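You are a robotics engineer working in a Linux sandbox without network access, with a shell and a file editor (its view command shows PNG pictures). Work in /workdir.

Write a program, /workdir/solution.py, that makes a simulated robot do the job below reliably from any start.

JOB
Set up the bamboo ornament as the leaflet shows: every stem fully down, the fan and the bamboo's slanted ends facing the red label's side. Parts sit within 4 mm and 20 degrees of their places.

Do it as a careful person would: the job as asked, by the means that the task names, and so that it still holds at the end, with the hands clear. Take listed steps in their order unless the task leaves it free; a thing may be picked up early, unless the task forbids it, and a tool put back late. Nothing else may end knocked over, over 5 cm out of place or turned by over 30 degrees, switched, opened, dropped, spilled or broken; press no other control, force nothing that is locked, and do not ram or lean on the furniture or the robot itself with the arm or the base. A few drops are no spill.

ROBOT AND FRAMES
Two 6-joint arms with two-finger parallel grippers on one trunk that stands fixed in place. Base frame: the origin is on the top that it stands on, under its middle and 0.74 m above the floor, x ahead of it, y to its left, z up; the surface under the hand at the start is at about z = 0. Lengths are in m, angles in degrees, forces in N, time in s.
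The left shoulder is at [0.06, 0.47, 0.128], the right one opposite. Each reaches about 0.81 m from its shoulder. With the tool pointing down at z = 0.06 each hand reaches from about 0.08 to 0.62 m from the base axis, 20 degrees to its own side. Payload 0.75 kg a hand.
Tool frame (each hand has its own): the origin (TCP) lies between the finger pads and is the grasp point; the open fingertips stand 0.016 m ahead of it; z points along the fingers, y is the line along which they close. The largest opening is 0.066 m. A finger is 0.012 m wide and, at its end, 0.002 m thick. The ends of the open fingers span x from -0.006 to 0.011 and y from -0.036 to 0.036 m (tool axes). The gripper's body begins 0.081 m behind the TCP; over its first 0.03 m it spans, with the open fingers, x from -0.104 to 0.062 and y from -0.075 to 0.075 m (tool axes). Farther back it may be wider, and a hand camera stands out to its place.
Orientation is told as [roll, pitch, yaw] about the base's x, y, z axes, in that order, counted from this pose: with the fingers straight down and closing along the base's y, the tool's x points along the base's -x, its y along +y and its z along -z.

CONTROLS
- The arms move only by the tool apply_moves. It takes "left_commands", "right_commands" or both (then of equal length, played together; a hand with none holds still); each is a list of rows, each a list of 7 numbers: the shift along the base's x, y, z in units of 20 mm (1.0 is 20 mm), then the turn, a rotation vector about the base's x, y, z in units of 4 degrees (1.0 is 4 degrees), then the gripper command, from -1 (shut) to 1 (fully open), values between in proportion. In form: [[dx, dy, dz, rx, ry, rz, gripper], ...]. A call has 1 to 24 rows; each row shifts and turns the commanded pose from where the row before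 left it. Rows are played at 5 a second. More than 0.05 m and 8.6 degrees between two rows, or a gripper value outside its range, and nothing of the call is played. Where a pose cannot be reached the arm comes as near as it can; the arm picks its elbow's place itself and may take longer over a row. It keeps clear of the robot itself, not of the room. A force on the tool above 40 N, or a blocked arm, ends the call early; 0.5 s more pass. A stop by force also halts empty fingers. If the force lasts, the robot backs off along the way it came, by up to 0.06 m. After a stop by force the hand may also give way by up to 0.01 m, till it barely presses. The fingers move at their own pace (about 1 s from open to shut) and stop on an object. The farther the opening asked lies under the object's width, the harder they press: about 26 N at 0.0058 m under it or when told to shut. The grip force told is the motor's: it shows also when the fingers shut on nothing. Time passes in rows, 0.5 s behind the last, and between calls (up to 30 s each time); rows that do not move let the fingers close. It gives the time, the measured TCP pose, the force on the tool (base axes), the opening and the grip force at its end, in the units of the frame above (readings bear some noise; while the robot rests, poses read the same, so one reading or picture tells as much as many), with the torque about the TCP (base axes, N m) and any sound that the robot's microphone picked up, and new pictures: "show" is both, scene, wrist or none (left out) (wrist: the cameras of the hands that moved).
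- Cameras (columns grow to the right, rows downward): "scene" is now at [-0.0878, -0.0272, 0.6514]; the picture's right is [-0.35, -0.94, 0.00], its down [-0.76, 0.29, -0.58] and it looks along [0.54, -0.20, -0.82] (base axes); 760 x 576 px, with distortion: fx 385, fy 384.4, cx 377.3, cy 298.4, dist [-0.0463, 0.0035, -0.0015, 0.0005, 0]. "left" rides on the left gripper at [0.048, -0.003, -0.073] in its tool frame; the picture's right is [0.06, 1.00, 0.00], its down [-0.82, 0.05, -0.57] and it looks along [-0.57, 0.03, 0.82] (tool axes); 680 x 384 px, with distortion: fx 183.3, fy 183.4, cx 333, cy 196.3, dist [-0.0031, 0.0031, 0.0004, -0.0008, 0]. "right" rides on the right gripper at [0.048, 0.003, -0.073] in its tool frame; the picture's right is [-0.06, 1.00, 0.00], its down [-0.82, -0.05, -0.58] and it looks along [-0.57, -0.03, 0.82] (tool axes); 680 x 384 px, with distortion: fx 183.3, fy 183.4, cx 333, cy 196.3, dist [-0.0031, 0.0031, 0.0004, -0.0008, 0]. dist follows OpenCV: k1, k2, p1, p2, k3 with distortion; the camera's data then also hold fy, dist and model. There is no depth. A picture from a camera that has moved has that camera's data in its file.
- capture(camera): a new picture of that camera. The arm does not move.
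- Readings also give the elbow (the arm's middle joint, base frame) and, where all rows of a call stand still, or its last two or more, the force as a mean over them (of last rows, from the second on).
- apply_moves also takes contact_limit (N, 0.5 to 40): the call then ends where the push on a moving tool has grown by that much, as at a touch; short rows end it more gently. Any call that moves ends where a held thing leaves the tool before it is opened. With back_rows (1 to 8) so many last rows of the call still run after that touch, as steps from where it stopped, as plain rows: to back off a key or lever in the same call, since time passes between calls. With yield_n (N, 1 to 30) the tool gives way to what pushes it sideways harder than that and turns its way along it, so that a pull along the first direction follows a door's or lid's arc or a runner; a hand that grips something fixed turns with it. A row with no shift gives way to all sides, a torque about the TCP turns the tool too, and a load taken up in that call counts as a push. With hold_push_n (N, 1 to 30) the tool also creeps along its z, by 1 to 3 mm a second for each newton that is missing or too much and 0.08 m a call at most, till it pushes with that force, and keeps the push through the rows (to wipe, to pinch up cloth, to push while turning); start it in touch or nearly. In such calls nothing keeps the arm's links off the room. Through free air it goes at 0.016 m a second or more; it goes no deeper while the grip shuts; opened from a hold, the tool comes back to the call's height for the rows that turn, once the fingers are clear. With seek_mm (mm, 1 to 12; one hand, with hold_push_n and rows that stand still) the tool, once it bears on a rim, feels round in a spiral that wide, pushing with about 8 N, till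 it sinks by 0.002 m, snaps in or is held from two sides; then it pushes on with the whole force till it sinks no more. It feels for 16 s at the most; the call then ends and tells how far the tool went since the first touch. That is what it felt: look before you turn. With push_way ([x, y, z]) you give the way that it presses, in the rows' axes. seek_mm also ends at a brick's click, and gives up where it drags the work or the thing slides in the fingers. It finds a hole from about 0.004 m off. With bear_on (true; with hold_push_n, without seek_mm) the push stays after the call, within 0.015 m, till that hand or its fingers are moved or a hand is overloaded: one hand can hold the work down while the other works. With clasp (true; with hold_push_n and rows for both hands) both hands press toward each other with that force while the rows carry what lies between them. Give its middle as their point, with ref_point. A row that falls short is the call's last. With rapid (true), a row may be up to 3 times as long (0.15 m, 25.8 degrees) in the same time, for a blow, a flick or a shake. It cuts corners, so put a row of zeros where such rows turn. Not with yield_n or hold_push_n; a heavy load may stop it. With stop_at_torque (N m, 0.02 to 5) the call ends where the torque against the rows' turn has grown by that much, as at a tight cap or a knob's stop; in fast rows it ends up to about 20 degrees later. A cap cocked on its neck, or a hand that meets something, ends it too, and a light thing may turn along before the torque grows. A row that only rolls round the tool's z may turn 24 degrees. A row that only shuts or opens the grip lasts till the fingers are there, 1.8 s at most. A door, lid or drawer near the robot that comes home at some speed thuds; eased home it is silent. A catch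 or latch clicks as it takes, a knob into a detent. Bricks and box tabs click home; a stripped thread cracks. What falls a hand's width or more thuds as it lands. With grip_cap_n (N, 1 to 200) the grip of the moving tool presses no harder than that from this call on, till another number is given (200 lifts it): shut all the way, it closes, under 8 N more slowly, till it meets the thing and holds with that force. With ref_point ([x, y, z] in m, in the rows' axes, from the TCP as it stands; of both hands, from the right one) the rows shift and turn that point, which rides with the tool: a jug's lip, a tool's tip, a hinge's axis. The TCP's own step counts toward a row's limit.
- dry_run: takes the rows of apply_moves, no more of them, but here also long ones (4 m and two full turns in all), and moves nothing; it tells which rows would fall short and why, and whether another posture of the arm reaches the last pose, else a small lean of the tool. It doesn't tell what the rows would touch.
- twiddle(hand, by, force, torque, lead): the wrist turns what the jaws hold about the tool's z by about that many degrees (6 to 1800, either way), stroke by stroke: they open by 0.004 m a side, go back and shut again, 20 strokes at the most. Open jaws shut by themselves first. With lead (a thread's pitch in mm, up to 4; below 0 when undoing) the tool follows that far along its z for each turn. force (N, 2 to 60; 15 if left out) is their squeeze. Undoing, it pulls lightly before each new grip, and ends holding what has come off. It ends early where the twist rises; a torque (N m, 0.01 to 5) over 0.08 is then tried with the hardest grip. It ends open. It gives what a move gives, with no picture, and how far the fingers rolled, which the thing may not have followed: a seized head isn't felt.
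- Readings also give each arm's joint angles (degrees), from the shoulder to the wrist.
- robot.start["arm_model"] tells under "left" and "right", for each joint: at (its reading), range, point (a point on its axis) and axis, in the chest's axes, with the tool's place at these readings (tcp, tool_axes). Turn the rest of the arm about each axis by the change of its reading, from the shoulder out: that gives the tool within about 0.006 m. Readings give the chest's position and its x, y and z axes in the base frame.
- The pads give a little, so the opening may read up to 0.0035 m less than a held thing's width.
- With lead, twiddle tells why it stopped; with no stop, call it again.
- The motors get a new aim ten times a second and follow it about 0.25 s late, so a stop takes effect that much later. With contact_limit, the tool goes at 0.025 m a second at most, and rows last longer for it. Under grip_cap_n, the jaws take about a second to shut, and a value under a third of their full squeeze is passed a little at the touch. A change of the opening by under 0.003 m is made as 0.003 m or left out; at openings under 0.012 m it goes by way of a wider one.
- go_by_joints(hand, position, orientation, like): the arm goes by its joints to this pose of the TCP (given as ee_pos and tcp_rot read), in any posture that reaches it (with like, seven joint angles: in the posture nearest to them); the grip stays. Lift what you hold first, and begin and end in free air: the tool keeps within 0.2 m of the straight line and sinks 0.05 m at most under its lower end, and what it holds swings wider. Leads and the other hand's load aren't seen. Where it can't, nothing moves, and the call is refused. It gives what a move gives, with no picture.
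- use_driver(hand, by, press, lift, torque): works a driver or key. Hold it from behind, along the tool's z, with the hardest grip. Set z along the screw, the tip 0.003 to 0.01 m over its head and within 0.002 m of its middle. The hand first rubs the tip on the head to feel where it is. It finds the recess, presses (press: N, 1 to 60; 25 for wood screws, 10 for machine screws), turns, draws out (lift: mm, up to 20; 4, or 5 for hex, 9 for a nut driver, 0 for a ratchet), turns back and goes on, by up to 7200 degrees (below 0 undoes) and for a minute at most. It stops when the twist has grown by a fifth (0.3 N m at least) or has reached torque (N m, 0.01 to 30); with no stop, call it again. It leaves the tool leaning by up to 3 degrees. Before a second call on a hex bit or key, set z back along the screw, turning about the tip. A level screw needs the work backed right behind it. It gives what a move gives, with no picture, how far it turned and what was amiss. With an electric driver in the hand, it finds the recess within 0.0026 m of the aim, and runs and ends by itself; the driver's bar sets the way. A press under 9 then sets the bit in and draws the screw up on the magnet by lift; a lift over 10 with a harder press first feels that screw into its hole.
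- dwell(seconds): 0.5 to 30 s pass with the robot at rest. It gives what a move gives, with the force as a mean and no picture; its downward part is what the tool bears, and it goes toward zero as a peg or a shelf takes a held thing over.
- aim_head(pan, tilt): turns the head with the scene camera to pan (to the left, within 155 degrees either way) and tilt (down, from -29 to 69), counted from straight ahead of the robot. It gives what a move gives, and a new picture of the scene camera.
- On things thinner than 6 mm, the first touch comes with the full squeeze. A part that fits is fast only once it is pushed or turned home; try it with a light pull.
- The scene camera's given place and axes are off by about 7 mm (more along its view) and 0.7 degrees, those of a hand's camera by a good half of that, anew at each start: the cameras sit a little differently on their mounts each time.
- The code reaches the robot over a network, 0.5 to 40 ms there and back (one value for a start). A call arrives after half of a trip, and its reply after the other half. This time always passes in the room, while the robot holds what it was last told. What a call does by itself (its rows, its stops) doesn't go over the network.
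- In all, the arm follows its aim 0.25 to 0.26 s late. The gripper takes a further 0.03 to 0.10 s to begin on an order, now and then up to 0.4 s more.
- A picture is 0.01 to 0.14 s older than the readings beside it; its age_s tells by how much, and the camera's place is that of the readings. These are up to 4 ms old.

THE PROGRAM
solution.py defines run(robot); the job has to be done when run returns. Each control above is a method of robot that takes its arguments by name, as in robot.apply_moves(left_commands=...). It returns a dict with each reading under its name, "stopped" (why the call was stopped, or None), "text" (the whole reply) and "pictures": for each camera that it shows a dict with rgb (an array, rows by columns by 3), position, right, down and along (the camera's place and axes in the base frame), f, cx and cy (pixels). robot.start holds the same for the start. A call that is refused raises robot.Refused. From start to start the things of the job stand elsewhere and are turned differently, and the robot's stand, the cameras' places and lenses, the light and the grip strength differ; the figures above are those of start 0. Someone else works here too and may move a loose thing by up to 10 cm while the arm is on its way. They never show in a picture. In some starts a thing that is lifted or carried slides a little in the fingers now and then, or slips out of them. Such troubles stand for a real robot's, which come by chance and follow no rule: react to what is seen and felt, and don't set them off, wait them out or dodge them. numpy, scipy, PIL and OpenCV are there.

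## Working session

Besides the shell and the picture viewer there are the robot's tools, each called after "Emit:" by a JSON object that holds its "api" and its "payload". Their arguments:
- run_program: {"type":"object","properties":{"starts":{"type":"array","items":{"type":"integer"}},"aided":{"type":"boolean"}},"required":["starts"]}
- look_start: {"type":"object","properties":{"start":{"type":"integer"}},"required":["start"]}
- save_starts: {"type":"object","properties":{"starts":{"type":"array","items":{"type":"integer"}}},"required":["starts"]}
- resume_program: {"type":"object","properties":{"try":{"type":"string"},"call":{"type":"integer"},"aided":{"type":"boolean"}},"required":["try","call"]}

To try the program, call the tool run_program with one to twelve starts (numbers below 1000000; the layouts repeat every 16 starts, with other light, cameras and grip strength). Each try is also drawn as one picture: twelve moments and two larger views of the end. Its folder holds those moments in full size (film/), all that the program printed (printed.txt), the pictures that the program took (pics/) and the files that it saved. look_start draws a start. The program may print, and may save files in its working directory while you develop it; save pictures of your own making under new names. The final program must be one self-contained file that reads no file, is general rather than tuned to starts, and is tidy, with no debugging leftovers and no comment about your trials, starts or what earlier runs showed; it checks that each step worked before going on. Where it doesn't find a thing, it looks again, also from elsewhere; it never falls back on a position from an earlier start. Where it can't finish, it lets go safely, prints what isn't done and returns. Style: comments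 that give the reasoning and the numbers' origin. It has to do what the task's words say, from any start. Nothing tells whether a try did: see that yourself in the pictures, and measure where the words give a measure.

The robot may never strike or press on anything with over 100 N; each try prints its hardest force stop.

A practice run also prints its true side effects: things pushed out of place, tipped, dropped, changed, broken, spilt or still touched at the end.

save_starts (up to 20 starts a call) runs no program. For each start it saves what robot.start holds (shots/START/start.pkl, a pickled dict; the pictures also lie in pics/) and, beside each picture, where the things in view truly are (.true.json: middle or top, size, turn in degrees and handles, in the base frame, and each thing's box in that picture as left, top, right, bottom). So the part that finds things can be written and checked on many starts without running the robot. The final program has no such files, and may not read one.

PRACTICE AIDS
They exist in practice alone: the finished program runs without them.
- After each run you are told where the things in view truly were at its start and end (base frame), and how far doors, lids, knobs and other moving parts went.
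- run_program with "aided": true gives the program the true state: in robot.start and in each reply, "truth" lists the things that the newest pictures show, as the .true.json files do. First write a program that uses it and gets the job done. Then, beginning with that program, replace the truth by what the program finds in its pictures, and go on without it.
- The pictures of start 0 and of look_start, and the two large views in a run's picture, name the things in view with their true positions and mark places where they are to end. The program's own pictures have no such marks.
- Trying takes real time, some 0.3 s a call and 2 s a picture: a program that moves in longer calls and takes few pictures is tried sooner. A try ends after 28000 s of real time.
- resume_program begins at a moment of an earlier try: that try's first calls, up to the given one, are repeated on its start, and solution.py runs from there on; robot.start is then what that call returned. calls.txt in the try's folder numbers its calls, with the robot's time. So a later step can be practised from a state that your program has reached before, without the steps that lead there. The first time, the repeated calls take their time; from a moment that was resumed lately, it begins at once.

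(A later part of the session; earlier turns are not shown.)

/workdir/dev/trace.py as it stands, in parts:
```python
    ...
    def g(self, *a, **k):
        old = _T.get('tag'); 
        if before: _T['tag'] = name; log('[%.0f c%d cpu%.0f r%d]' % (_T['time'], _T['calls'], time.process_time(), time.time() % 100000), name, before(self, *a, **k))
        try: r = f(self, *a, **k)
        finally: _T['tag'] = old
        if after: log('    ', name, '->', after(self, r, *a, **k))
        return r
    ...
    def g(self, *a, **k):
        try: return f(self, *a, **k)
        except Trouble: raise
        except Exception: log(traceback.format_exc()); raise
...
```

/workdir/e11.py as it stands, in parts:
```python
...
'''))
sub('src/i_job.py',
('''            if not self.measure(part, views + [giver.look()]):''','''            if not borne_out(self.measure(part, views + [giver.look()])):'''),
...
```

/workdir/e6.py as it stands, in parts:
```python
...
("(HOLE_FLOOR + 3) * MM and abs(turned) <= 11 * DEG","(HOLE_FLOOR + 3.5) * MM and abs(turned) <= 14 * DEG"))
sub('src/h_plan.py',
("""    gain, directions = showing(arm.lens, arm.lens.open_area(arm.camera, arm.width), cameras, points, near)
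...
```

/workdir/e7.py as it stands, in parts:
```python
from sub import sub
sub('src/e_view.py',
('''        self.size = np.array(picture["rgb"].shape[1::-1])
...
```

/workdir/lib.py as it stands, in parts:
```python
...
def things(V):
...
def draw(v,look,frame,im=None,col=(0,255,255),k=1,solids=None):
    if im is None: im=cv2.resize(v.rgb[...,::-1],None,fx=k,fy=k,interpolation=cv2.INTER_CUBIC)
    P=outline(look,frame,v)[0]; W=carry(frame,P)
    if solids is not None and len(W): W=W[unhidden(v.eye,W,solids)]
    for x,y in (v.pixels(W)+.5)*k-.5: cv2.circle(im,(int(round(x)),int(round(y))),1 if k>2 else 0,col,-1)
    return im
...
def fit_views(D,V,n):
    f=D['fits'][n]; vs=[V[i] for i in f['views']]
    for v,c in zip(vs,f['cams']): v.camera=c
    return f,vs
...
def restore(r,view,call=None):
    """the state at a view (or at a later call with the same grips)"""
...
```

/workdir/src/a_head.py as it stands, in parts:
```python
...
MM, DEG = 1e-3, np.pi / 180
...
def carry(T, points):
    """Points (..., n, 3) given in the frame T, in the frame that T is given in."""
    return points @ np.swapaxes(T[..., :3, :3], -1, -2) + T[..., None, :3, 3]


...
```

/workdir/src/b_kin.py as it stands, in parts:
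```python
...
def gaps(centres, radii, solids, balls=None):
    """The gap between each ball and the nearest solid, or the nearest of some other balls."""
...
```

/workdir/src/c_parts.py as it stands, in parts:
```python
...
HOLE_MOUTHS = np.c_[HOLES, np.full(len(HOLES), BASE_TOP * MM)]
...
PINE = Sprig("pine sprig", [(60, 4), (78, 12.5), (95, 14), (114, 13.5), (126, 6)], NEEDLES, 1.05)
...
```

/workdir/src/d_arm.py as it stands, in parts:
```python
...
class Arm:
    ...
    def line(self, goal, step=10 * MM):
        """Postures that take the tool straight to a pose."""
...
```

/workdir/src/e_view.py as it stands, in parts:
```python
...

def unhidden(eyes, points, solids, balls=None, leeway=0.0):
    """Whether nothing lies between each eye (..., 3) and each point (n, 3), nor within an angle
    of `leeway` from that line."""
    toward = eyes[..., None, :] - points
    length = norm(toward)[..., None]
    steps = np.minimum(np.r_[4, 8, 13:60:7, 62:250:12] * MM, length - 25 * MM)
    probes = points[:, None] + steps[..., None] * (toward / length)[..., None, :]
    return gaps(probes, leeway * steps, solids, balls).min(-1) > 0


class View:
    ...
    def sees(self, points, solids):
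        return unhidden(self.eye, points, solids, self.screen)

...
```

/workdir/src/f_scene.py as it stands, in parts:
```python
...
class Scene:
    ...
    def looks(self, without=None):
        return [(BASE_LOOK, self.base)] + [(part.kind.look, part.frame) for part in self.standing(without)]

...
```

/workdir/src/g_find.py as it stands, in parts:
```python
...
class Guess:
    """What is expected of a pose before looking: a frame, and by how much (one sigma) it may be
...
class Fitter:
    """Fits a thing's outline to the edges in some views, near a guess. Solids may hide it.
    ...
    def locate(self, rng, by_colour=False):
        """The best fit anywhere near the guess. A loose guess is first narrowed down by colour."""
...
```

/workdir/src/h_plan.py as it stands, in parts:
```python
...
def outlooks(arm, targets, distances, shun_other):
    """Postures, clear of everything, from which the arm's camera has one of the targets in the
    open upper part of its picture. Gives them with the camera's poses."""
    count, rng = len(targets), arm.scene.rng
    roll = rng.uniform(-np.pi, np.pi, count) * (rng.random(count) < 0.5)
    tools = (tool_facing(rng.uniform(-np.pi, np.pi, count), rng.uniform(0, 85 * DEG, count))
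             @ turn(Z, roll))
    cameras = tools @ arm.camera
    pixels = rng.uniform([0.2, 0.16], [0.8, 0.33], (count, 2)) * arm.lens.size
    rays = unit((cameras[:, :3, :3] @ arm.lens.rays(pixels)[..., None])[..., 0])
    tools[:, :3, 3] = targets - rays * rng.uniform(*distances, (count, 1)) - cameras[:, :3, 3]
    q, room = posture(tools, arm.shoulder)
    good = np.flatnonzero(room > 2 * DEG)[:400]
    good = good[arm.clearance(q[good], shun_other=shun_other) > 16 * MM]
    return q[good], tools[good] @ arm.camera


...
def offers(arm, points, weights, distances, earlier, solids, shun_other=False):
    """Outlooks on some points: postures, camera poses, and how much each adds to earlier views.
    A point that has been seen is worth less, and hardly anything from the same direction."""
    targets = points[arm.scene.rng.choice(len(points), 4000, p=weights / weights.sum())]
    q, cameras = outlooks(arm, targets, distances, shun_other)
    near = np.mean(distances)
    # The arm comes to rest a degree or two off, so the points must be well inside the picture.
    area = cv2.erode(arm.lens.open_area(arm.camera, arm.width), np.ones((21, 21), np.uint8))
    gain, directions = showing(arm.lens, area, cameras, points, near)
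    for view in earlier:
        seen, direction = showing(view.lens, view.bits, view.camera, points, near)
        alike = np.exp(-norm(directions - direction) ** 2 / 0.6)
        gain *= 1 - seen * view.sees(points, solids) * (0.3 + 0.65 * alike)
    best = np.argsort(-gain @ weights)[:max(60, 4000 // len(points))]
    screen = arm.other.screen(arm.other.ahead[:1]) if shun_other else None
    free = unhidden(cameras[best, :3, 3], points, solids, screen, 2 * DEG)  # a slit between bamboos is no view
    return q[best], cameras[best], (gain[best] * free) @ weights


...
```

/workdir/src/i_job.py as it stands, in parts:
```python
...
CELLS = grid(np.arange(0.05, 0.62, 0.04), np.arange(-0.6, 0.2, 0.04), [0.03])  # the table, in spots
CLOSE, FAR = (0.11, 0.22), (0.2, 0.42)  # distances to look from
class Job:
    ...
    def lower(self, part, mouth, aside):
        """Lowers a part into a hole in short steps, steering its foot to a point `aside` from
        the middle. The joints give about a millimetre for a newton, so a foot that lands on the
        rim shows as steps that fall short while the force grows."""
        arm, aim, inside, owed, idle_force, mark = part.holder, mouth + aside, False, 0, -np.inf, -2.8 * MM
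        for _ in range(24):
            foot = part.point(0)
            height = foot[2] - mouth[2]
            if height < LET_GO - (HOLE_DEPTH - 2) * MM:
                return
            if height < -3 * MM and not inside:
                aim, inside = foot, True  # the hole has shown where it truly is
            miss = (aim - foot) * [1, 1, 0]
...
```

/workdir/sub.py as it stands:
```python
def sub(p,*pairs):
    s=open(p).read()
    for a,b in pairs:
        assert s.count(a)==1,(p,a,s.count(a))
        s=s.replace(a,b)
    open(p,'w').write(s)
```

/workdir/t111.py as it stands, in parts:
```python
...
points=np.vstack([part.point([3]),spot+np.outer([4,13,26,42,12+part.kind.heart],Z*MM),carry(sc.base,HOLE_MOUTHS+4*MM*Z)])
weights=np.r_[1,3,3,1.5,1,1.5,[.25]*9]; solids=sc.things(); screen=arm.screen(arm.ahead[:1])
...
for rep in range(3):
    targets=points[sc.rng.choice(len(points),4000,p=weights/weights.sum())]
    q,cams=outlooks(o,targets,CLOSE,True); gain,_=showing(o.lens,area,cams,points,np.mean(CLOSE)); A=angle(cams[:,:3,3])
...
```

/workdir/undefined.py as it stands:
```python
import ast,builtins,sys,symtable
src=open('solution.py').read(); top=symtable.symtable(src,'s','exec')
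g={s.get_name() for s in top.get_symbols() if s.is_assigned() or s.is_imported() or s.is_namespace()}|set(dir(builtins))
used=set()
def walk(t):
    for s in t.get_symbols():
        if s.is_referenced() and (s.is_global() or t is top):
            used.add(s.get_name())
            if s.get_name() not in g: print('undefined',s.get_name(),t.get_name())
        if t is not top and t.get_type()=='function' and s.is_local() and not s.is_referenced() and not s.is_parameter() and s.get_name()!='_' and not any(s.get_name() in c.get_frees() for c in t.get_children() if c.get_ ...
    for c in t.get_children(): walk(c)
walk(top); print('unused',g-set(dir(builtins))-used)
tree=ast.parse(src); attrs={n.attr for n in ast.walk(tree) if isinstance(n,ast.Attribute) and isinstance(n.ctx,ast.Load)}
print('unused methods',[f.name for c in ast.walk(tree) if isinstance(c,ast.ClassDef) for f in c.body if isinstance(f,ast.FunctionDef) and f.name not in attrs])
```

```bash
cd /workdir && python - <<'EOF'
from sub import sub
sub('src/e_view.py',
('''def unhidden(eyes, points, solids, balls=None, leeway=0.0):
    """Whether nothing lies between each eye (..., 3) and each point (n, 3), nor within an angle
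    of `leeway` from that line."""''',
'''def leeway(eyes, points, solids, balls=None):
    """The angle by which the line from each point (n, 3) to each eye (..., 3) misses everything.
    Below 0, the point is hidden."""'''),
('''    steps = np.minimum(np.r_[4, 8, 13:60:7, 62:250:12] * MM, length - 25 * MM)''',
 '''    steps = np.minimum(np.r_[4, 8, 13:60:7, 62:250:12] * MM, np.maximum(length - 25 * MM, 1 * MM))'''),
('''    return gaps(probes, leeway * steps, solids, balls).min(-1) > 0''', '''    return (gaps(probes, 0.0, solids, balls) / steps).min(-1)'''),
('''        return unhidden(self.eye, points, solids, self.screen)''','''        return leeway(self.eye, points, solids, self.screen) > 0'''))
sub('src/h_plan.py',
('''    free = unhidden(cameras[best, :3, 3], points, solids, screen, 2 * DEG)  # a slit between bamboos is no view
''',
'''    angle = leeway(cameras[best, :3, 3], points, solids, screen)
    free = (angle > 0) * np.interp(angle, [0, 2 * DEG], [0.35, 1])  # a slit between bamboos is easily missed
'''),
('rng.choice(len(points), 4000, p=','rng.choice(len(points), 12000, p='))
sub('src/i_job.py',
('''mouth + aside, False, 0, -np.inf, -2.8 * MM''','''mouth + aside, False, 0, 2, -2.8 * MM'''))
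EOF
sed -i 's/W\[unhidden(v.eye,W,solids)\]/W[leeway(v.eye,W,solids)>0]/' lib.py; grep -n "unhidden" src/*.py dev/*.py
cat > t112.py <<'EOF'
from lib import *
D,sc,arms,V=restore('024_start210',61)
for a in arms.values():
  for n in (4000,12000):
    t=time.process_time(); q,c=outlooks(a,carry(sc.base,HOLE_MOUTHS)[sc.rng.choice(9,n)],CLOSE,True); print(a.side,n,len(q),round(time.process_time()-t,2))
EOF
python t112.py; sed -n 278,308p src/i_job.py
```

```text
dev/e4.py:59:        vis=(in_picture(arm,cams,pts)&unhidden(cams[:,:3,3],pts,scene.solids(part),arm.other.balls() if not part.holder else arm_balls(arm.other.q,arm.other.shoulder,gripper_balls(arm.other.width)))).mean(1)
dev/e5.py:59:        vis=(in_picture(arm,cams,pts)&unhidden(cams[:,:3,3],pts,scene.solids(part),arm.other.balls() if not part.holder else arm_balls(arm.other.q,arm.other.shoulder,gripper_balls(arm.other.width)))).mean(1)
right 4000 87 0.04
right 12000 82 0.04
left 4000 129 0.03
left 12000 119 0.05
        arm, aim, inside, owed, idle_force, mark = part.holder, mouth + aside, False, 0, 2, -2.8 * MM
        for _ in range(24):
            foot = part.point(0)
            height = foot[2] - mouth[2]
            if height < LET_GO - (HOLE_DEPTH - 2) * MM:
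                return
            if height < -3 * MM and not inside:
                aim, inside = foot, True  # the hole has shown where it truly is
            miss = (aim - foot) * [1, 1, 0]
            if norm(miss) < (0.8 if inside else 0.5) * MM or -3 * MM < height < 1 * MM:
                miss[:] = 0  # on the rim, a sideways move would drag the base along
            down = 3.5 * MM if -5 * MM < height < 9 * MM else 5.5 * MM
            arm.nudge(0.8 * miss - down * Z)
            short = down - (foot[2] - part.point(0)[2])
            owed = owed + short if short > 0.4 * down else 0
            if height > 3 * MM:
                idle_force = max(idle_force, arm.force[2])  # the joints' friction
            bears = owed > 2 * MM and arm.force[2] > min(idle_force + 3, 11)  # going down, friction shows as 3 to 5 N
            early = part.point(0)[2] - mouth[2]
            if bears and early > 3.5 * MM:  # to meet the rim so soon, it must have slid in the fingers
                part.put(shift(-early * Z) @ part.frame)
            if bears or owed > (10 if height > 8 * MM else 6) * MM:
                # Eased, a foot that has only caught on its chamfer slips in; then it is worth going on.
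                arm.nudge(0.6 * owed * Z)
                if part.point(0)[2] - mouth[2] > mark:
                    return
                mark, owed = part.point(0)[2] - mouth[2] - 1 * MM, 0

    def insert(self, part, hole, turned):
        scene, arm = self.scene, part.holder
```

```bash
cd /workdir && python - <<'EOF'
from sub import sub
sub('src/h_plan.py',
('''    targets = points[arm.scene.rng.choice(len(points), 12000, p=weights / weights.sum())]
''','''    draws = 12000 if len(points) < 50 else 4000  # a small spot among tall things has few good views
    targets = points[arm.scene.rng.choice(len(points), draws, p=weights / weights.sum())]
'''),
('np.flatnonzero(room > 2 * DEG)[:400]','np.flatnonzero(room > 2 * DEG)[:count // 10]'))
sub('src/i_job.py',
('''        arm, aim, inside, owed, idle_force, mark = part.holder, mouth + aside, False, 0, 2, -2.8 * MM
''','''        arm, aim, inside, owed, mark = part.holder, mouth + aside, False, 0, -2.8 * MM
        idle_force = 2  # going down, the joints' friction shows as 2 to 5 N
'''),
('''arm.force[2])  # the joints' friction
''','''arm.force[2])
'''),
('''min(idle_force + 3, 11)  # going down, friction shows as 3 to 5 N''','''min(idle_force + 3, 11)'''))
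EOF
sed -i 's/4000,p=weights/12000,p=weights/' t111.py; python t112.py; python t111.py 024_start210 61 4; ./build.sh dev/trace.py && python undefined.py | grep -v "unused local"; awk 'length>120' src/*.py
```

```text
right 4000 87 0.03
right 12000 276 0.1
left 4000 129 0.03
left 12000 379 0.09
taken [ 0.5  0.4 -0.2  2.3  6.1 10.9] [-72.8  95.  242.1]
164 offers
   0 8.3 [ 3.6  3.2  3.3  3.2  3.8 11. ] [-111.4   49.   122. ]
   2 8.3 [ 3.6  3.2  3.3  3.2  3.8 11. ] [-111.4   49.   122. ]
   graded 8.3 [ 3.6  3.2  3.3  3.2  3.8 11. ] [-111.4   49.   122. ]
186 offers
   0 5.87 [ 8.   7.1  7.5  7.9  9.1 12.9] [-142.9   45.2  157.4]
   2 5.87 [ 8.   7.1  7.5  7.9  9.1 12.9] [-142.9   45.2  157.4]
   graded 5.87 [ 8.   7.1  7.5  7.9  9.1 12.9] [-142.9   45.2  157.4]
180 offers
   0 4.41 [ 1.9  1.5  1.5  1.5  1.5 10.9] [-163.6   80.3  121.6]
   2 4.17 [6.9 7.1 7.1 7.3 7.7 9.3] [ 78.4 161.6 212.6]
   graded 4.17 [6.9 7.1 7.1 7.3 7.7 9.3] [ 78.4 161.6 212.6]
unused {'os', 'stand_look', 'Grasps'}
unused methods []
```

Emit:
{"api": "run_program", "payload": {"starts": [211,212,213,214,215,216,217,218,219,220,226,228], "aided": true}}

```text
start 211: the program ran to its end; ended at 4 s after 2 calls; force stops 0; side effects: none; picture: runs/025_start211/film.png
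truly, at the start (base frame, m): ornament base middle [0.212, -0.186, 0.034], turned -24.0 degrees; short bamboo middle [0.367, 0.023, 0.069], turned -134.0 degrees; middle bamboo middle [0.372, -0.032, 0.084], turned -14.0 degrees; tall bamboo middle [0.361, 0.077, 0.099], turned -49.0 degrees; pine sprig middle [0.389, -0.221, 0.015], turned -151.0 degrees; pine sprig middle [0.23, -0.524, 0.015], turned 70.0 degrees; plum blossom sprig middle [0.344, -0.422, 0.069], turned -91.0 degrees; berry sprig middle [0.346, -0.35, 0.065], turned -91.0 degrees; purple kale rosette middle [0.201, -0.037, 0.038], turned 66.0 degrees; gold fan middle [0.296, -0.025, 0.051], turned -44.0 degrees; sprig stand middle [0.383, -0.387, 0.014], turned -91.0 degrees; wiring chart middle [0.651, 0.49, 0.163], turned -90.0 degrees; blue plug middle [0.378, 0.342, 0.007], turned -90.0 degrees; yellow plug middle [0.38, 0.286, 0.007], turned -90.0 degrees; yellow lead middle [0.27, 0.226, 0.003]; yellow plug middle [0.38, 0.166, 0.007], turned -90.0 degrees
truly, at the end (base frame, m): ornament base middle [0.212, -0.186, 0.034], turned -24.0 degrees; short bamboo middle [0.367, 0.023, 0.069], turned -134.0 degrees; middle bamboo middle [0.372, -0.032, 0.084], turned -14.0 degrees; tall bamboo middle [0.361, 0.077, 0.099], turned -49.0 degrees; pine sprig middle [0.389, -0.221, 0.015], turned -151.0 degrees; pine sprig middle [0.23, -0.524, 0.015], turned 70.0 degrees; plum blossom sprig middle [0.344, -0.422, 0.069], turned -91.0 degrees; berry sprig middle [0.346, -0.35, 0.065], turned -91.0 degrees; purple kale rosette middle [0.201, -0.037, 0.038], turned 66.0 degrees; gold fan middle [0.296, -0.025, 0.051], turned -44.0 degrees; sprig stand middle [0.383, -0.387, 0.014], turned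 -91.0 degrees; blue plug middle [0.378, 0.342, 0.007], turned -90.0 degrees; yellow plug middle [0.38, 0.286, 0.007], turned -90.0 degrees; yellow lead middle [0.27, 0.226, 0.003]; wiring chart middle [0.651, 0.49, 0.163], turned -90.0 degrees
Giving up: leeway() takes 3 positional arguments but 4 were given
Not in place: short bamboo, middle bamboo, tall bamboo, pine sprig, pine sprig, berry sprig, plum blossom sprig, gold fan, kale rosette

start 212: the program ran to its end; ended at 4 s after 2 calls; force stops 0; side effects: none; picture: runs/025_start212/film.png
truly, at the start (base frame, m): ornament base middle [0.241, -0.148, 0.034], turned 117.0 degrees; short bamboo middle [0.319, 0.073, 0.069], turned -140.0 degrees; middle bamboo middle [0.319, 0.018, 0.084], turned -20.0 degrees; tall bamboo middle [0.319, 0.128, 0.099], turned -55.0 degrees; pine sprig middle [0.302, -0.375, 0.07], turned 18.0 degrees; pine sprig middle [0.269, -0.461, 0.015], turned 58.0 degrees; plum blossom sprig middle [0.229, -0.375, 0.069], turned -88.0 degrees; berry sprig middle [0.226, -0.303, 0.065], turned -88.0 degrees; purple kale rosette middle [0.147, 0.027, 0.038], turned -96.0 degrees; gold fan middle [0.244, 0.033, 0.051], turned -50.0 degrees; wiring chart middle [0.601, 0.54, 0.163], turned -90.0 degrees; sprig stand middle [0.265, -0.337, 0.014], turned -88.0 degrees; blue plug middle [0.328, 0.392, 0.007], turned -90.0 degrees; yellow plug middle [0.33, 0.336, 0.007], turned -90.0 degrees; ornament leaflet middle [0.526, -0.208, 0.133], turned -102.0 degrees; yellow plug middle [0.33, 0.216, 0.007], turned -90.0 degrees
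truly, at the end (base frame, m): ornament base middle [0.241, -0.148, 0.034], turned 117.0 degrees; short bamboo middle [0.319, 0.073, 0.069], turned -140.0 degrees; middle bamboo middle [0.319, 0.018, 0.084], turned -20.0 degrees; tall bamboo middle [0.319, 0.128, 0.099], turned -55.0 degrees; pine sprig middle [0.302, -0.375, 0.07], turned 18.0 degrees; pine sprig middle [0.269, -0.461, 0.015], turned 58.0 degrees; plum blossom sprig middle [0.229, -0.375, 0.069], turned -88.0 degrees; berry sprig middle [0.226, -0.303, 0.065], turned -88.0 degrees; purple kale rosette middle [0.147, 0.027, 0.038], turned -96.0 degrees; gold fan middle [0.244, 0.033, 0.051], turned -50.0 degrees; blue plug middle [0.328, 0.392, 0.007], turned -90.0 degrees; sprig stand middle [0.265, -0.337, 0.014], turned -88.0 degrees; yellow plug middle [0.33, 0.336, 0.007], turned -90.0 degrees; yellow lead middle [0.22, 0.276, 0.003]; wiring chart middle [0.601, 0.54, 0.163], turned -90.0 degrees; yellow plug middle [0.33, 0.216, 0.007], turned -90.0 degrees
Giving up: leeway() takes 3 positional arguments but 4 were given
Not in place: short bamboo, middle bamboo, tall bamboo, pine sprig, pine sprig, berry sprig, plum blossom sprig, gold fan, kale rosette

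start 213: the program ran to its end; ended at 4 s after 2 calls; force stops 0; side effects: none; picture: runs/025_start213/film.png
truly, at the start (base frame, m): ornament base middle [0.287, -0.139, 0.034], turned -83.0 degrees; short bamboo middle [0.257, 0.074, 0.069], turned -118.0 degrees; middle bamboo middle [0.277, 0.023, 0.084], turned 2.0 degrees; tall bamboo middle [0.237, 0.125, 0.099], turned -33.0 degrees; pine sprig middle [0.162, -0.258, 0.015], turned 23.0 degrees; pine sprig middle [0.12, -0.142, 0.015], turned 104.0 degrees; plum blossom sprig middle [0.28, -0.434, 0.069], turned -89.0 degrees; berry sprig middle [0.279, -0.362, 0.065], turned -89.0 degrees; purple kale rosette middle [0.369, 0.122, 0.038], turned -60.0 degrees; gold fan middle [0.202, 0.009, 0.051], turned -28.0 degrees; wiring chart middle [0.601, 0.54, 0.163], turned -90.0 degrees; sprig stand middle [0.317, -0.398, 0.014], turned -89.0 degrees; blue plug middle [0.328, 0.392, 0.007], turned -90.0 degrees; yellow plug middle [0.33, 0.336, 0.007], turned -90.0 degrees; ornament leaflet middle [0.523, -0.24, 0.133], turned -85.0 degrees; yellow plug middle [0.33, 0.216, 0.007], turned -90.0 degrees
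truly, at the end (base frame, m): ornament base middle [0.287, -0.139, 0.034], turned -83.0 degrees; short bamboo middle [0.257, 0.074, 0.069], turned -118.0 degrees; middle bamboo middle [0.277, 0.023, 0.084], turned 2.0 degrees; tall bamboo middle [0.237, 0.125, 0.099], turned -33.0 degrees; pine sprig middle [0.162, -0.258, 0.015], turned 23.0 degrees; pine sprig middle [0.12, -0.142, 0.015], turned 104.0 degrees; plum blossom sprig middle [0.28, -0.434, 0.069], turned -89.0 degrees; berry sprig middle [0.279, -0.362, 0.065], turned -89.0 degrees; purple kale rosette middle [0.369, 0.122, 0.038], turned -60.0 degrees; gold fan middle [0.202, 0.009, 0.051], turned -28.0 degrees; sprig stand middle [0.317, -0.398, 0.014], turned -89.0 degrees; blue plug middle [0.328, 0.392, 0.007], turned -90.0 degrees; yellow plug middle [0.33, 0.336, 0.007], turned -90.0 degrees; yellow lead middle [0.219, 0.276, 0.003]; wiring chart middle [0.601, 0.54, 0.163], turned -90.0 degrees; yellow plug middle [0.33, 0.216, 0.007], turned -90.0 degrees
Giving up: leeway() takes 3 positional arguments but 4 were given
Not in place: short bamboo, middle bamboo, tall bamboo, pine sprig, pine sprig, berry sprig, plum blossom sprig, gold fan, kale rosette

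start 214: the program ran to its end; ended at 7 s after 2 calls; force stops 0; side effects: none; picture: runs/025_start214/film.png
truly, at the start (base frame, m): ornament base middle [0.349, -0.185, 0.034], turned 88.0 degrees; short bamboo middle [0.354, 0.07, 0.069], turned -134.0 degrees; middle bamboo middle [0.36, 0.015, 0.084], turned -14.0 degrees; tall bamboo middle [0.349, 0.124, 0.099], turned -49.0 degrees; pine sprig middle [0.254, -0.072, 0.015], turned 89.0 degrees; pine sprig middle [0.369, -0.472, 0.015], turned 31.0 degrees; plum blossom sprig middle [0.28, -0.384, 0.069], turned -90.0 degrees; berry sprig middle [0.281, -0.312, 0.065], turned -90.0 degrees; purple kale rosette middle [0.549, 0.103, 0.038], turned 5.0 degrees; gold fan middle [0.284, 0.023, 0.051], turned -44.0 degrees; sprig stand middle [0.318, -0.348, 0.014], turned -90.0 degrees; bamboo stand middle [0.32, 0.066, 0.014], turned -84.0 degrees; ornament leaflet middle [0.601, -0.191, 0.133], turned -90.0 degrees; yellow plug middle [0.38, 0.216, 0.007], turned -90.0 degrees; yellow lead middle [0.269, 0.276, 0.003]; yellow plug middle [0.38, 0.336, 0.007], turned -90.0 degrees
truly, at the end (base frame, m): ornament base middle [0.349, -0.185, 0.034], turned 88.0 degrees; short bamboo middle [0.354, 0.07, 0.069], turned -134.0 degrees; middle bamboo middle [0.36, 0.015, 0.084], turned -14.0 degrees; tall bamboo middle [0.349, 0.124, 0.099], turned -49.0 degrees; pine sprig middle [0.254, -0.072, 0.015], turned 89.0 degrees; pine sprig middle [0.369, -0.472, 0.015], turned 31.0 degrees; plum blossom sprig middle [0.28, -0.384, 0.069], turned -90.0 degrees; berry sprig middle [0.281, -0.312, 0.065], turned -90.0 degrees; purple kale rosette middle [0.549, 0.103, 0.038],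 turned 5.0 degrees; gold fan middle [0.284, 0.023, 0.051], turned -44.0 degrees; sprig stand middle [0.318, -0.348, 0.014], turned -90.0 degrees; blue plug middle [0.378, 0.392, 0.007], turned -90.0 degrees; yellow plug middle [0.38, 0.336, 0.007], turned -90.0 degrees; yellow lead middle [0.269, 0.276, 0.003]; yellow plug middle [0.38, 0.216, 0.007], turned -90.0 degrees
Giving up: leeway() takes 3 positional arguments but 4 were given
Not in place: short bamboo, middle bamboo, tall bamboo, pine sprig, pine sprig, berry sprig, plum blossom sprig, gold fan, kale rosette

start 215: the program ran to its end; ended at 4 s after 2 calls; force stops 0; side effects: none; picture: runs/025_start215/film.png
truly, at the start (base frame, m): ornament base middle [0.268, -0.173, 0.034], turned 96.0 degrees; short bamboo middle [0.256, 0.052, 0.069], turned -116.0 degrees; middle bamboo middle [0.278, 0.001, 0.084], turned 4.0 degrees; tall bamboo middle [0.233, 0.102, 0.099], turned -31.0 degrees; pine sprig middle [0.396, -0.264, 0.015], turned 78.0 degrees; pine sprig middle [0.106, -0.243, 0.015], turned -133.0 degrees; plum blossom sprig middle [0.292, -0.386, 0.069], turned -90.0 degrees; berry sprig middle [0.292, -0.314, 0.065], turned -90.0 degrees; purple kale rosette middle [0.169, 0.113, 0.03], turned 88.0 degrees; gold fan middle [0.203, -0.015, 0.051], turned -26.0 degrees; sprig stand middle [0.33, -0.35, 0.014], turned -90.0 degrees; blue plug middle [0.378, 0.392, 0.007], turned -90.0 degrees; yellow plug middle [0.38, 0.336, 0.007], turned -90.0 degrees; yellow lead middle [0.269, 0.276, 0.003]; wiring chart middle [0.651, 0.54, 0.163], turned -90.0 degrees; yellow plug middle [0.38, 0.216, 0.007], turned -90.0 degrees
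truly, at the end (base frame, m): ornament base middle [0.268, -0.173, 0.034], turned 96.0 degrees; short bamboo middle [0.256, 0.052, 0.069], turned -116.0 degrees; middle bamboo middle [0.278, 0.001, 0.084], turned 4.0 degrees; tall bamboo middle [0.233, 0.102, 0.099], turned -31.0 degrees; pine sprig middle [0.396, -0.264, 0.015], turned 78.0 degrees; pine sprig middle [0.106, -0.243, 0.015], turned -133.0 degrees; plum blossom sprig middle [0.292, -0.386, 0.069], turned -90.0 degrees; berry sprig middle [0.292, -0.314, 0.065], turned -90.0 degrees; purple kale rosette middle [0.169, 0.113, 0.03], turned 88.0 degrees; gold fan middle [0.203, -0.015, 0.051], turned -26.0 degrees; sprig stand middle [0.33, -0.35, 0.014], turned -90.0 degrees; blue plug middle [0.378, 0.392, 0.007], turned -90.0 degrees; yellow plug middle [0.38, 0.336, 0.007], turned -90.0 degrees; yellow lead middle [0.269, 0.276, 0.003]; yellow plug middle [0.38, 0.216, 0.007], turned -90.0 degrees
Giving up: leeway() takes 3 positional arguments but 4 were given
Not in place: short bamboo, middle bamboo, tall bamboo, pine sprig, pine sprig, berry sprig, plum blossom sprig, gold fan, kale rosette

start 216: the program ran to its end; ended at 4 s after 2 calls; force stops 0; side effects: none; picture: runs/025_start216/film.png
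truly, at the start (base frame, m): ornament base middle [0.222, -0.164, 0.034], turned 127.0 degrees; short bamboo middle [0.408, 0.077, 0.069], turned -138.0 degrees; middle bamboo middle [0.41, 0.022, 0.084], turned -18.0 degrees; tall bamboo middle [0.406, 0.132, 0.099], turned -53.0 degrees; pine sprig middle [0.225, -0.366, 0.015], turned -163.0 degrees; pine sprig middle [0.387, -0.113, 0.015], turned -178.0 degrees; plum blossom sprig middle [0.309, -0.418, 0.069], turned -86.0 degrees; berry sprig middle [0.304, -0.346, 0.065], turned -86.0 degrees; purple kale rosette middle [0.137, 0.12, 0.038], turned -104.0 degrees; gold fan middle [0.335, 0.034, 0.051], turned -48.0 degrees; sprig stand middle [0.344, -0.379, 0.014], turned -86.0 degrees; blue plug middle [0.378, 0.392, 0.007], turned -90.0 degrees; yellow plug middle [0.38, 0.336, 0.007], turned -90.0 degrees; wiring chart middle [0.651, 0.54, 0.163], turned -90.0 degrees; yellow lead middle [0.27, 0.276, 0.003]; yellow plug middle [0.38, 0.216, 0.007], turned -90.0 degrees
truly, at the end (base frame, m): ornament base middle [0.222, -0.164, 0.034], turned 127.0 degrees; short bamboo middle [0.408, 0.077, 0.069], turned -138.0 degrees; middle bamboo middle [0.41, 0.022, 0.084], turned -18.0 degrees; tall bamboo middle [0.406, 0.132, 0.099], turned -53.0 degrees; pine sprig middle [0.225, -0.366, 0.015], turned -163.0 degrees; pine sprig middle [0.387, -0.113, 0.015], turned -178.0 degrees; plum blossom sprig middle [0.309, -0.418, 0.069], turned -86.0 degrees; berry sprig middle [0.304, -0.346, 0.065], turned -86.0 degrees; purple kale rosette middle [0.137, 0.12, 0.038], turned -104.0 degrees; gold fan middle [0.335, 0.034, 0.051], turned -48.0 degrees; sprig stand middle [0.344, -0.379, 0.014], turned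 -86.0 degrees; blue plug middle [0.378, 0.392, 0.007], turned -90.0 degrees; yellow plug middle [0.38, 0.336, 0.007], turned -90.0 degrees; yellow lead middle [0.27, 0.276, 0.003]; yellow plug middle [0.38, 0.216, 0.007], turned -90.0 degrees
Giving up: leeway() takes 3 positional arguments but 4 were given
Not in place: short bamboo, middle bamboo, tall bamboo, pine sprig, pine sprig, berry sprig, plum blossom sprig, gold fan, kale rosette

start 217: the program ran to its end; ended at 4 s after 2 calls; force stops 0; side effects: none; picture: runs/025_start217/film.png
truly, at the start (base frame, m): ornament base middle [0.301, -0.18, 0.034], turned -161.0 degrees; short bamboo middle [0.395, 0.035, 0.069], turned -152.0 degrees; middle bamboo middle [0.384, -0.019, 0.084], turned -32.0 degrees; tall bamboo middle [0.407, 0.088, 0.099], turned -67.0 degrees; pine sprig middle [0.202, -0.36, 0.015], turned -12.0 degrees; pine sprig middle [0.344, -0.531, 0.015], turned -58.0 degrees; plum blossom sprig middle [0.298, -0.399, 0.069], turned -88.0 degrees; berry sprig middle [0.296, -0.327, 0.065], turned -88.0 degrees; purple kale rosette middle [0.12, -0.104, 0.038], turned -65.0 degrees; gold fan middle [0.314, 0.011, 0.051], turned -62.0 degrees; sprig stand middle [0.335, -0.362, 0.014], turned -88.0 degrees; wiring chart middle [0.651, 0.49, 0.163], turned -90.0 degrees; blue plug middle [0.378, 0.342, 0.007], turned -90.0 degrees; yellow plug middle [0.38, 0.286, 0.007], turned -90.0 degrees; ornament leaflet middle [0.585, -0.257, 0.133], turned -99.0 degrees; yellow lead middle [0.27, 0.226, 0.003]
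truly, at the end (base frame, m): ornament base middle [0.301, -0.18, 0.034], turned -161.0 degrees; short bamboo middle [0.395, 0.035, 0.069], turned -152.0 degrees; middle bamboo middle [0.384, -0.019, 0.084], turned -32.0 degrees; tall bamboo middle [0.407, 0.088, 0.099], turned -67.0 degrees; pine sprig middle [0.202, -0.36, 0.015], turned -12.0 degrees; pine sprig middle [0.344, -0.531, 0.015], turned -58.0 degrees; plum blossom sprig middle [0.298, -0.399, 0.069], turned -88.0 degrees; berry sprig middle [0.296, -0.327, 0.065], turned -88.0 degrees; purple kale rosette middle [0.12, -0.104, 0.038], turned -65.0 degrees; gold fan middle [0.314, 0.011, 0.051], turned -62.0 degrees; sprig stand middle [0.335, -0.362, 0.014], turned -88.0 degrees; blue plug middle [0.378, 0.342, 0.007], turned -90.0 degrees; yellow plug middle [0.38, 0.286, 0.007], turned -90.0 degrees; yellow lead middle [0.27, 0.226, 0.003]; wiring chart middle [0.651, 0.49, 0.163], turned -90.0 degrees
Giving up: leeway() takes 3 positional arguments but 4 were given
Not in place: short bamboo, middle bamboo, tall bamboo, pine sprig, pine sprig, berry sprig, plum blossom sprig, gold fan, kale rosette

start 218: the program ran to its end; ended at 4 s after 2 calls; force stops 0; side effects: none; picture: runs/025_start218/film.png
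truly, at the start (base frame, m): ornament base middle [0.222, -0.18, 0.034], turned -87.0 degrees; short bamboo middle [0.407, 0.003, 0.069], turned -145.0 degrees; middle bamboo middle [0.402, -0.052, 0.084], turned -25.0 degrees; tall bamboo middle [0.412, 0.058, 0.099], turned -60.0 degrees; pine sprig middle [0.195, -0.32, 0.015], turned -80.0 degrees; pine sprig middle [0.382, -0.221, 0.015], turned 64.0 degrees; plum blossom sprig middle [0.304, -0.439, 0.069], turned -95.0 degrees; berry sprig middle [0.31, -0.367, 0.065], turned -95.0 degrees; purple kale rosette middle [0.085, -0.025, 0.038], turned -76.0 degrees; gold fan middle [0.329, -0.03, 0.051], turned -55.0 degrees; sprig stand middle [0.344, -0.406, 0.014], turned -95.0 degrees; wiring chart middle [0.651, 0.49, 0.163], turned -90.0 degrees; blue plug middle [0.378, 0.342, 0.007], turned -90.0 degrees; yellow plug middle [0.38, 0.286, 0.007], turned -90.0 degrees; ornament leaflet middle [0.583, -0.244, 0.133], turned -89.0 degrees; yellow lead middle [0.27, 0.226, 0.003]
truly, at the end (base frame, m): ornament base middle [0.222, -0.18, 0.034], turned -87.0 degrees; short bamboo middle [0.407, 0.003, 0.069], turned -145.0 degrees; middle bamboo middle [0.402, -0.052, 0.084], turned -25.0 degrees; tall bamboo middle [0.412, 0.058, 0.099], turned -60.0 degrees; pine sprig middle [0.195, -0.32, 0.015], turned -80.0 degrees; pine sprig middle [0.382, -0.221, 0.015], turned 64.0 degrees; plum blossom sprig middle [0.304, -0.439, 0.069], turned -95.0 degrees; berry sprig middle [0.31, -0.367, 0.065], turned -95.0 degrees; purple kale rosette middle [0.085, -0.025, 0.038], turned -76.0 degrees; gold fan middle [0.329, -0.03, 0.051], turned -55.0 degrees; sprig stand middle [0.344, -0.406, 0.014], turned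 -95.0 degrees; blue plug middle [0.378, 0.342, 0.007], turned -90.0 degrees; yellow plug middle [0.38, 0.286, 0.007], turned -90.0 degrees; yellow lead middle [0.27, 0.226, 0.003]; wiring chart middle [0.651, 0.49, 0.163], turned -90.0 degrees
Giving up: leeway() takes 3 positional arguments but 4 were given
Not in place: short bamboo, middle bamboo, tall bamboo, pine sprig, pine sprig, berry sprig, plum blossom sprig, gold fan, kale rosette

start 219: the program ran to its end; ended at 4 s after 2 calls; force stops 0; side effects: none; picture: runs/025_start219/film.png
truly, at the start (base frame, m): ornament base middle [0.147, -0.141, 0.034], turned 179.0 degrees; short bamboo middle [0.332, 0.099, 0.069], turned -124.0 degrees; middle bamboo middle [0.347, 0.046, 0.084], turned -4.0 degrees; tall bamboo middle [0.317, 0.152, 0.099], turned -39.0 degrees; pine sprig middle [0.291, -0.188, 0.015], turned -161.0 degrees; pine sprig middle [0.155, -0.285, 0.015], turned -45.0 degrees; plum blossom sprig middle [0.248, -0.39, 0.069], turned -94.0 degrees; berry sprig middle [0.254, -0.318, 0.065], turned -94.0 degrees; purple kale rosette middle [0.231, 0.168, 0.03], turned -144.0 degrees; gold fan middle [0.271, 0.04, 0.051], turned -34.0 degrees; wiring chart middle [0.601, 0.54, 0.163], turned -90.0 degrees; sprig stand middle [0.289, -0.357, 0.014], turned -94.0 degrees; blue plug middle [0.328, 0.392, 0.007], turned -90.0 degrees; yellow plug middle [0.33, 0.336, 0.007], turned -90.0 degrees; ornament leaflet middle [0.537, -0.144, 0.133], turned -96.0 degrees; yellow plug middle [0.33, 0.216, 0.007], turned -90.0 degrees
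truly, at the end (base frame, m): ornament base middle [0.147, -0.141, 0.034], turned 179.0 degrees; short bamboo middle [0.332, 0.099, 0.069], turned -124.0 degrees; middle bamboo middle [0.347, 0.046, 0.084], turned -4.0 degrees; tall bamboo middle [0.317, 0.152, 0.099], turned -39.0 degrees; pine sprig middle [0.291, -0.188, 0.015], turned -161.0 degrees; pine sprig middle [0.155, -0.285, 0.015], turned -45.0 degrees; plum blossom sprig middle [0.248, -0.39, 0.069], turned -94.0 degrees; berry sprig middle [0.254, -0.318, 0.065], turned -94.0 degrees; purple kale rosette middle [0.231, 0.168, 0.03], turned -144.0 degrees; gold fan middle [0.271, 0.04, 0.051], turned -34.0 degrees; sprig stand middle [0.289, -0.357, 0.014], turned -94.0 degrees; blue plug middle [0.328, 0.392, 0.007], turned -90.0 degrees; yellow plug middle [0.33, 0.336, 0.007], turned -90.0 degrees; yellow lead middle [0.22, 0.276, 0.003]; wiring chart middle [0.601, 0.54, 0.163], turned -90.0 degrees; yellow plug middle [0.33, 0.216, 0.007], turned -90.0 degrees
Giving up: leeway() takes 3 positional arguments but 4 were given
Not in place: short bamboo, middle bamboo, tall bamboo, pine sprig, pine sprig, berry sprig, plum blossom sprig, gold fan, kale rosette

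start 220: the program ran to its end; ended at 6 s after 3 calls; force stops 0; side effects: none; picture: runs/025_start220/film.png
truly, at the start (base frame, m): ornament base middle [0.269, -0.176, 0.034], turned 85.0 degrees; short bamboo middle [0.263, 0.082, 0.069], turned -140.0 degrees; middle bamboo middle [0.263, 0.027, 0.084], turned -20.0 degrees; tall bamboo middle [0.263, 0.137, 0.099], turned -55.0 degrees; pine sprig middle [0.378, -0.364, 0.015], turned 26.0 degrees; pine sprig middle [0.402, -0.468, 0.015], turned -133.0 degrees; plum blossom sprig middle [0.238, -0.384, 0.069], turned -88.0 degrees; berry sprig middle [0.237, -0.312, 0.065], turned -88.0 degrees; purple kale rosette middle [0.137, -0.065, 0.038], turned 114.0 degrees; gold fan middle [0.188, 0.042, 0.051], turned -50.0 degrees; blue plug middle [0.328, 0.392, 0.007], turned -90.0 degrees; wiring chart middle [0.601, 0.54, 0.163], turned -90.0 degrees; yellow plug middle [0.33, 0.336, 0.007], turned -90.0 degrees; yellow plug middle [0.33, 0.216, 0.007], turned -90.0 degrees; yellow lead middle [0.22, 0.276, 0.003]; sprig stand middle [0.275, -0.347, 0.014], turned -88.0 degrees
truly, at the end (base frame, m): ornament base middle [0.269, -0.176, 0.034], turned 85.0 degrees; short bamboo middle [0.263, 0.082, 0.069], turned -140.0 degrees; middle bamboo middle [0.263, 0.027, 0.084], turned -20.0 degrees; tall bamboo middle [0.263, 0.137, 0.099], turned -55.0 degrees; pine sprig middle [0.378, -0.364, 0.015], turned 26.0 degrees; pine sprig middle [0.402, -0.468, 0.015], turned -133.0 degrees; plum blossom sprig middle [0.238, -0.384, 0.069], turned -88.0 degrees; berry sprig middle [0.237, -0.312, 0.065], turned -88.0 degrees; purple kale rosette middle [0.137, -0.065, 0.038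], turned 114.0 degrees; gold fan middle [0.188, 0.042, 0.051], turned -50.0 degrees; sprig stand middle [0.275, -0.347, 0.014], turned -88.0 degrees; blue plug middle [0.328, 0.392, 0.007], turned -90.0 degrees; yellow plug middle [0.33, 0.336, 0.007], turned -90.0 degrees; yellow lead middle [0.22, 0.276, 0.003]; wiring chart middle [0.601, 0.54, 0.163], turned -90.0 degrees; yellow plug middle [0.33, 0.216, 0.007], turned -90.0 degrees
Giving up: leeway() takes 3 positional arguments but 4 were given
Not in place: short bamboo, middle bamboo, tall bamboo, pine sprig, pine sprig, berry sprig, plum blossom sprig, gold fan, kale rosette

start 226: the program ran to its end; ended at 6 s after 3 calls; force stops 0; side effects: none; picture: runs/025_start226/film.png
truly, at the start (base frame, m): ornament base middle [0.301, -0.203, 0.034], turned -92.0 degrees; short bamboo middle [0.259, 0.022, 0.069], turned -135.0 degrees; middle bamboo middle [0.263, -0.033, 0.084], turned -15.0 degrees; tall bamboo middle [0.254, 0.077, 0.099], turned -50.0 degrees; pine sprig middle [0.143, -0.23, 0.015], turned 129.0 degrees; pine sprig middle [0.413, -0.413, 0.015], turned -57.0 degrees; plum blossom sprig middle [0.219, -0.425, 0.069], turned -78.0 degrees; berry sprig middle [0.204, -0.354, 0.065], turned -78.0 degrees; purple kale rosette middle [0.361, -0.02, 0.038], turned 54.0 degrees; gold fan middle [0.187, -0.024, 0.051], turned -45.0 degrees; wiring chart middle [0.601, 0.49, 0.163], turned -90.0 degrees; blue plug middle [0.328, 0.342, 0.007], turned -90.0 degrees; yellow plug middle [0.33, 0.286, 0.007], turned -90.0 degrees; sprig stand middle [0.249, -0.382, 0.014], turned -78.0 degrees; yellow lead middle [0.22, 0.226, 0.003]; yellow plug middle [0.33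, 0.166, 0.007], turned -90.0 degrees
truly, at the end (base frame, m): ornament base middle [0.301, -0.203, 0.034], turned -92.0 degrees; short bamboo middle [0.259, 0.022, 0.069], turned -135.0 degrees; middle bamboo middle [0.263, -0.033, 0.084], turned -15.0 degrees; tall bamboo middle [0.254, 0.077, 0.099], turned -50.0 degrees; pine sprig middle [0.143, -0.23, 0.015], turned 129.0 degrees; pine sprig middle [0.413, -0.413, 0.015], turned -57.0 degrees; plum blossom sprig middle [0.219, -0.425, 0.069], turned -78.0 degrees; berry sprig middle [0.204, -0.354, 0.065], turned -78.0 degrees; purple kale rosette middle [0.361, -0.02, 0.038], turned 54.0 degrees; gold fan middle [0.187, -0.024, 0.051], turned -45.0 degrees; sprig stand middle [0.249, -0.382, 0.014], turned -78.0 degrees; blue plug middle [0.328, 0.342, 0.007], turned -90.0 degrees; yellow plug middle [0.33, 0.286, 0.007], turned -90.0 degrees; wiring chart middle [0.601, 0.49, 0.163], turned -90.0 degrees; yellow lead middle [0.22, 0.226, 0.003]
Giving up: leeway() takes 3 positional arguments but 4 were given
Not in place: short bamboo, middle bamboo, tall bamboo, pine sprig, pine sprig, berry sprig, plum blossom sprig, gold fan, kale rosette

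start 228: the program ran to its end; ended at 4 s after 2 calls; force stops 0; side effects: none; picture: runs/025_start228/film.png
truly, at the start (base frame, m): ornament base middle [0.241, -0.148, 0.034], turned 117.0 degrees; short bamboo middle [0.318, 0.073, 0.069], turned -140.0 degrees; middle bamboo middle [0.318, 0.018, 0.084], turned -20.0 degrees; tall bamboo middle [0.319, 0.128, 0.099], turned -55.0 degrees; pine sprig middle [0.302, -0.375, 0.07], turned 18.0 degrees; pine sprig middle [0.269, -0.461, 0.015], turned 58.0 degrees; plum blossom sprig middle [0.229, -0.375, 0.069], turned -88.0 degrees; berry sprig middle [0.226, -0.303, 0.065], turned -88.0 degrees; purple kale rosette middle [0.147, 0.027, 0.038], turned -96.0 degrees; gold fan middle [0.243, 0.033, 0.051], turned -50.0 degrees; wiring chart middle [0.601, 0.54, 0.163], turned -90.0 degrees; sprig stand middle [0.265, -0.337, 0.014], turned -88.0 degrees; blue plug middle [0.328, 0.392, 0.007], turned -90.0 degrees; yellow plug middle [0.33, 0.336, 0.007], turned -90.0 degrees; ornament leaflet middle [0.526, -0.208, 0.133], turned -102.0 degrees; yellow plug middle [0.33, 0.216, 0.007], turned -90.0 degrees
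truly, at the end (base frame, m): ornament base middle [0.241, -0.148, 0.034], turned 117.0 degrees; short bamboo middle [0.318, 0.073, 0.069], turned -140.0 degrees; middle bamboo middle [0.318, 0.018, 0.084], turned -20.0 degrees; tall bamboo middle [0.319, 0.128, 0.099], turned -55.0 degrees; pine sprig middle [0.302, -0.375, 0.07], turned 18.0 degrees; pine sprig middle [0.269, -0.461, 0.015], turned 58.0 degrees; plum blossom sprig middle [0.229, -0.375, 0.069], turned -88.0 degrees; berry sprig middle [0.226, -0.303, 0.065], turned -88.0 degrees; purple kale rosette middle [0.147, 0.027, 0.038], turned -96.0 degrees; gold fan middle [0.243, 0.033, 0.051], turned -50.0 degrees; blue plug middle [0.328, 0.392, 0.007], turned -90.0 degrees; sprig stand middle [0.265, -0.337, 0.014], turned -88.0 degrees; yellow plug middle [0.33, 0.336, 0.007], turned -90.0 degrees; yellow lead middle [0.219, 0.276, 0.003]; wiring chart middle [0.601, 0.54, 0.163], turned -90.0 degrees; yellow plug middle [0.33, 0.216, 0.007], turned -90.0 degrees
Giving up: leeway() takes 3 positional arguments but 4 were given
Not in place: short bamboo, middle bamboo, tall bamboo, pine sprig, pine sprig, berry sprig, plum blossom sprig, gold fan, kale rosette
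```

```bash
cd /workdir && grep -n "leeway" src/*.py dev/trace.py; cat build.sh
```

```text
src/e_view.py:53:def leeway(eyes, points, solids, balls=None):
src/e_view.py:89:        return leeway(self.eye, points, solids, self.screen) > 0
src/g_find.py:126:def leeway(kind, frames, solids):
src/g_find.py:143:        over, gap = rest(frames), leeway(kind, frames, others)
src/g_find.py:377:    intrusion = max(-3 - lowest(kind, fit.frame), 0) + 3 * max(-leeway(kind, fit.frame, others), 0)
src/h_plan.py:45:    angle = leeway(cameras[best, :3, 3], points, solids, screen)
#!/bin/bash
# build.sh extra files...
cd /workdir; export LC_ALL=C; cat src/*.py "$@" > solution.py
```

```bash
cd /workdir && sed -i 's/leeway(/sight_margin(/' src/e_view.py src/h_plan.py && sed -i 's/W\[leeway(v.eye/W[sight_margin(v.eye/' lib.py && cat >> build.sh <<'EOF'
python - <<'PY'
import ast,collections,glob
t=ast.parse(''.join(open(f).read() for f in sorted(glob.glob('/workdir/src/*.py'))))
def names(body):
    for n in body:
        if isinstance(n,(ast.FunctionDef,ast.ClassDef)): yield n.name
        elif isinstance(n,ast.Assign):
            for x in n.targets:
                for y in ast.walk(x):
                    if isinstance(y,ast.Name): yield y.id
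for b in [t.body]+[n.body for n in t.body if isinstance(n,ast.ClassDef)]:
    d=[k for k,v in collections.Counter(names(b)).items() if v>1]
    if d: print('DUPLICATE',d)
PY
EOF
./build.sh dev/trace.py; python undefined.py | grep -v "unused local"; awk 'length>120' src/*.py
cat > t113.py <<'EOF'
# smoke test of offers and a fit, offline
from lib import *
D,sc,arms,V=restore('024_start210',61)
for pts,d in ((carry(sc.base,HOLE_MOUTHS+4*MM*Z),CLOSE),(CELLS,FAR)):
    t=time.process_time(); q,c,g=offers(arms['left'],pts,np.ones(len(pts)),d,[V[59],V[60]],sc.things(),True); print(len(q),g.max().round(2),round(time.process_time()-t,2))
f,vs=fit_views(D,V,111); print(Fitter(PINE.look,Guess(f['guess'],f['pivot'],(1,1,3),(1,3,0)),vs,sc.things(),sc.looks()).locate(sc.rng,False).merit)
EOF
python t113.py
```

```text
unused {'Grasps', 'os', 'stand_look'}
unused methods []
405 3.66 0.16
60 59.61 0.28
1.0451698299610936
```

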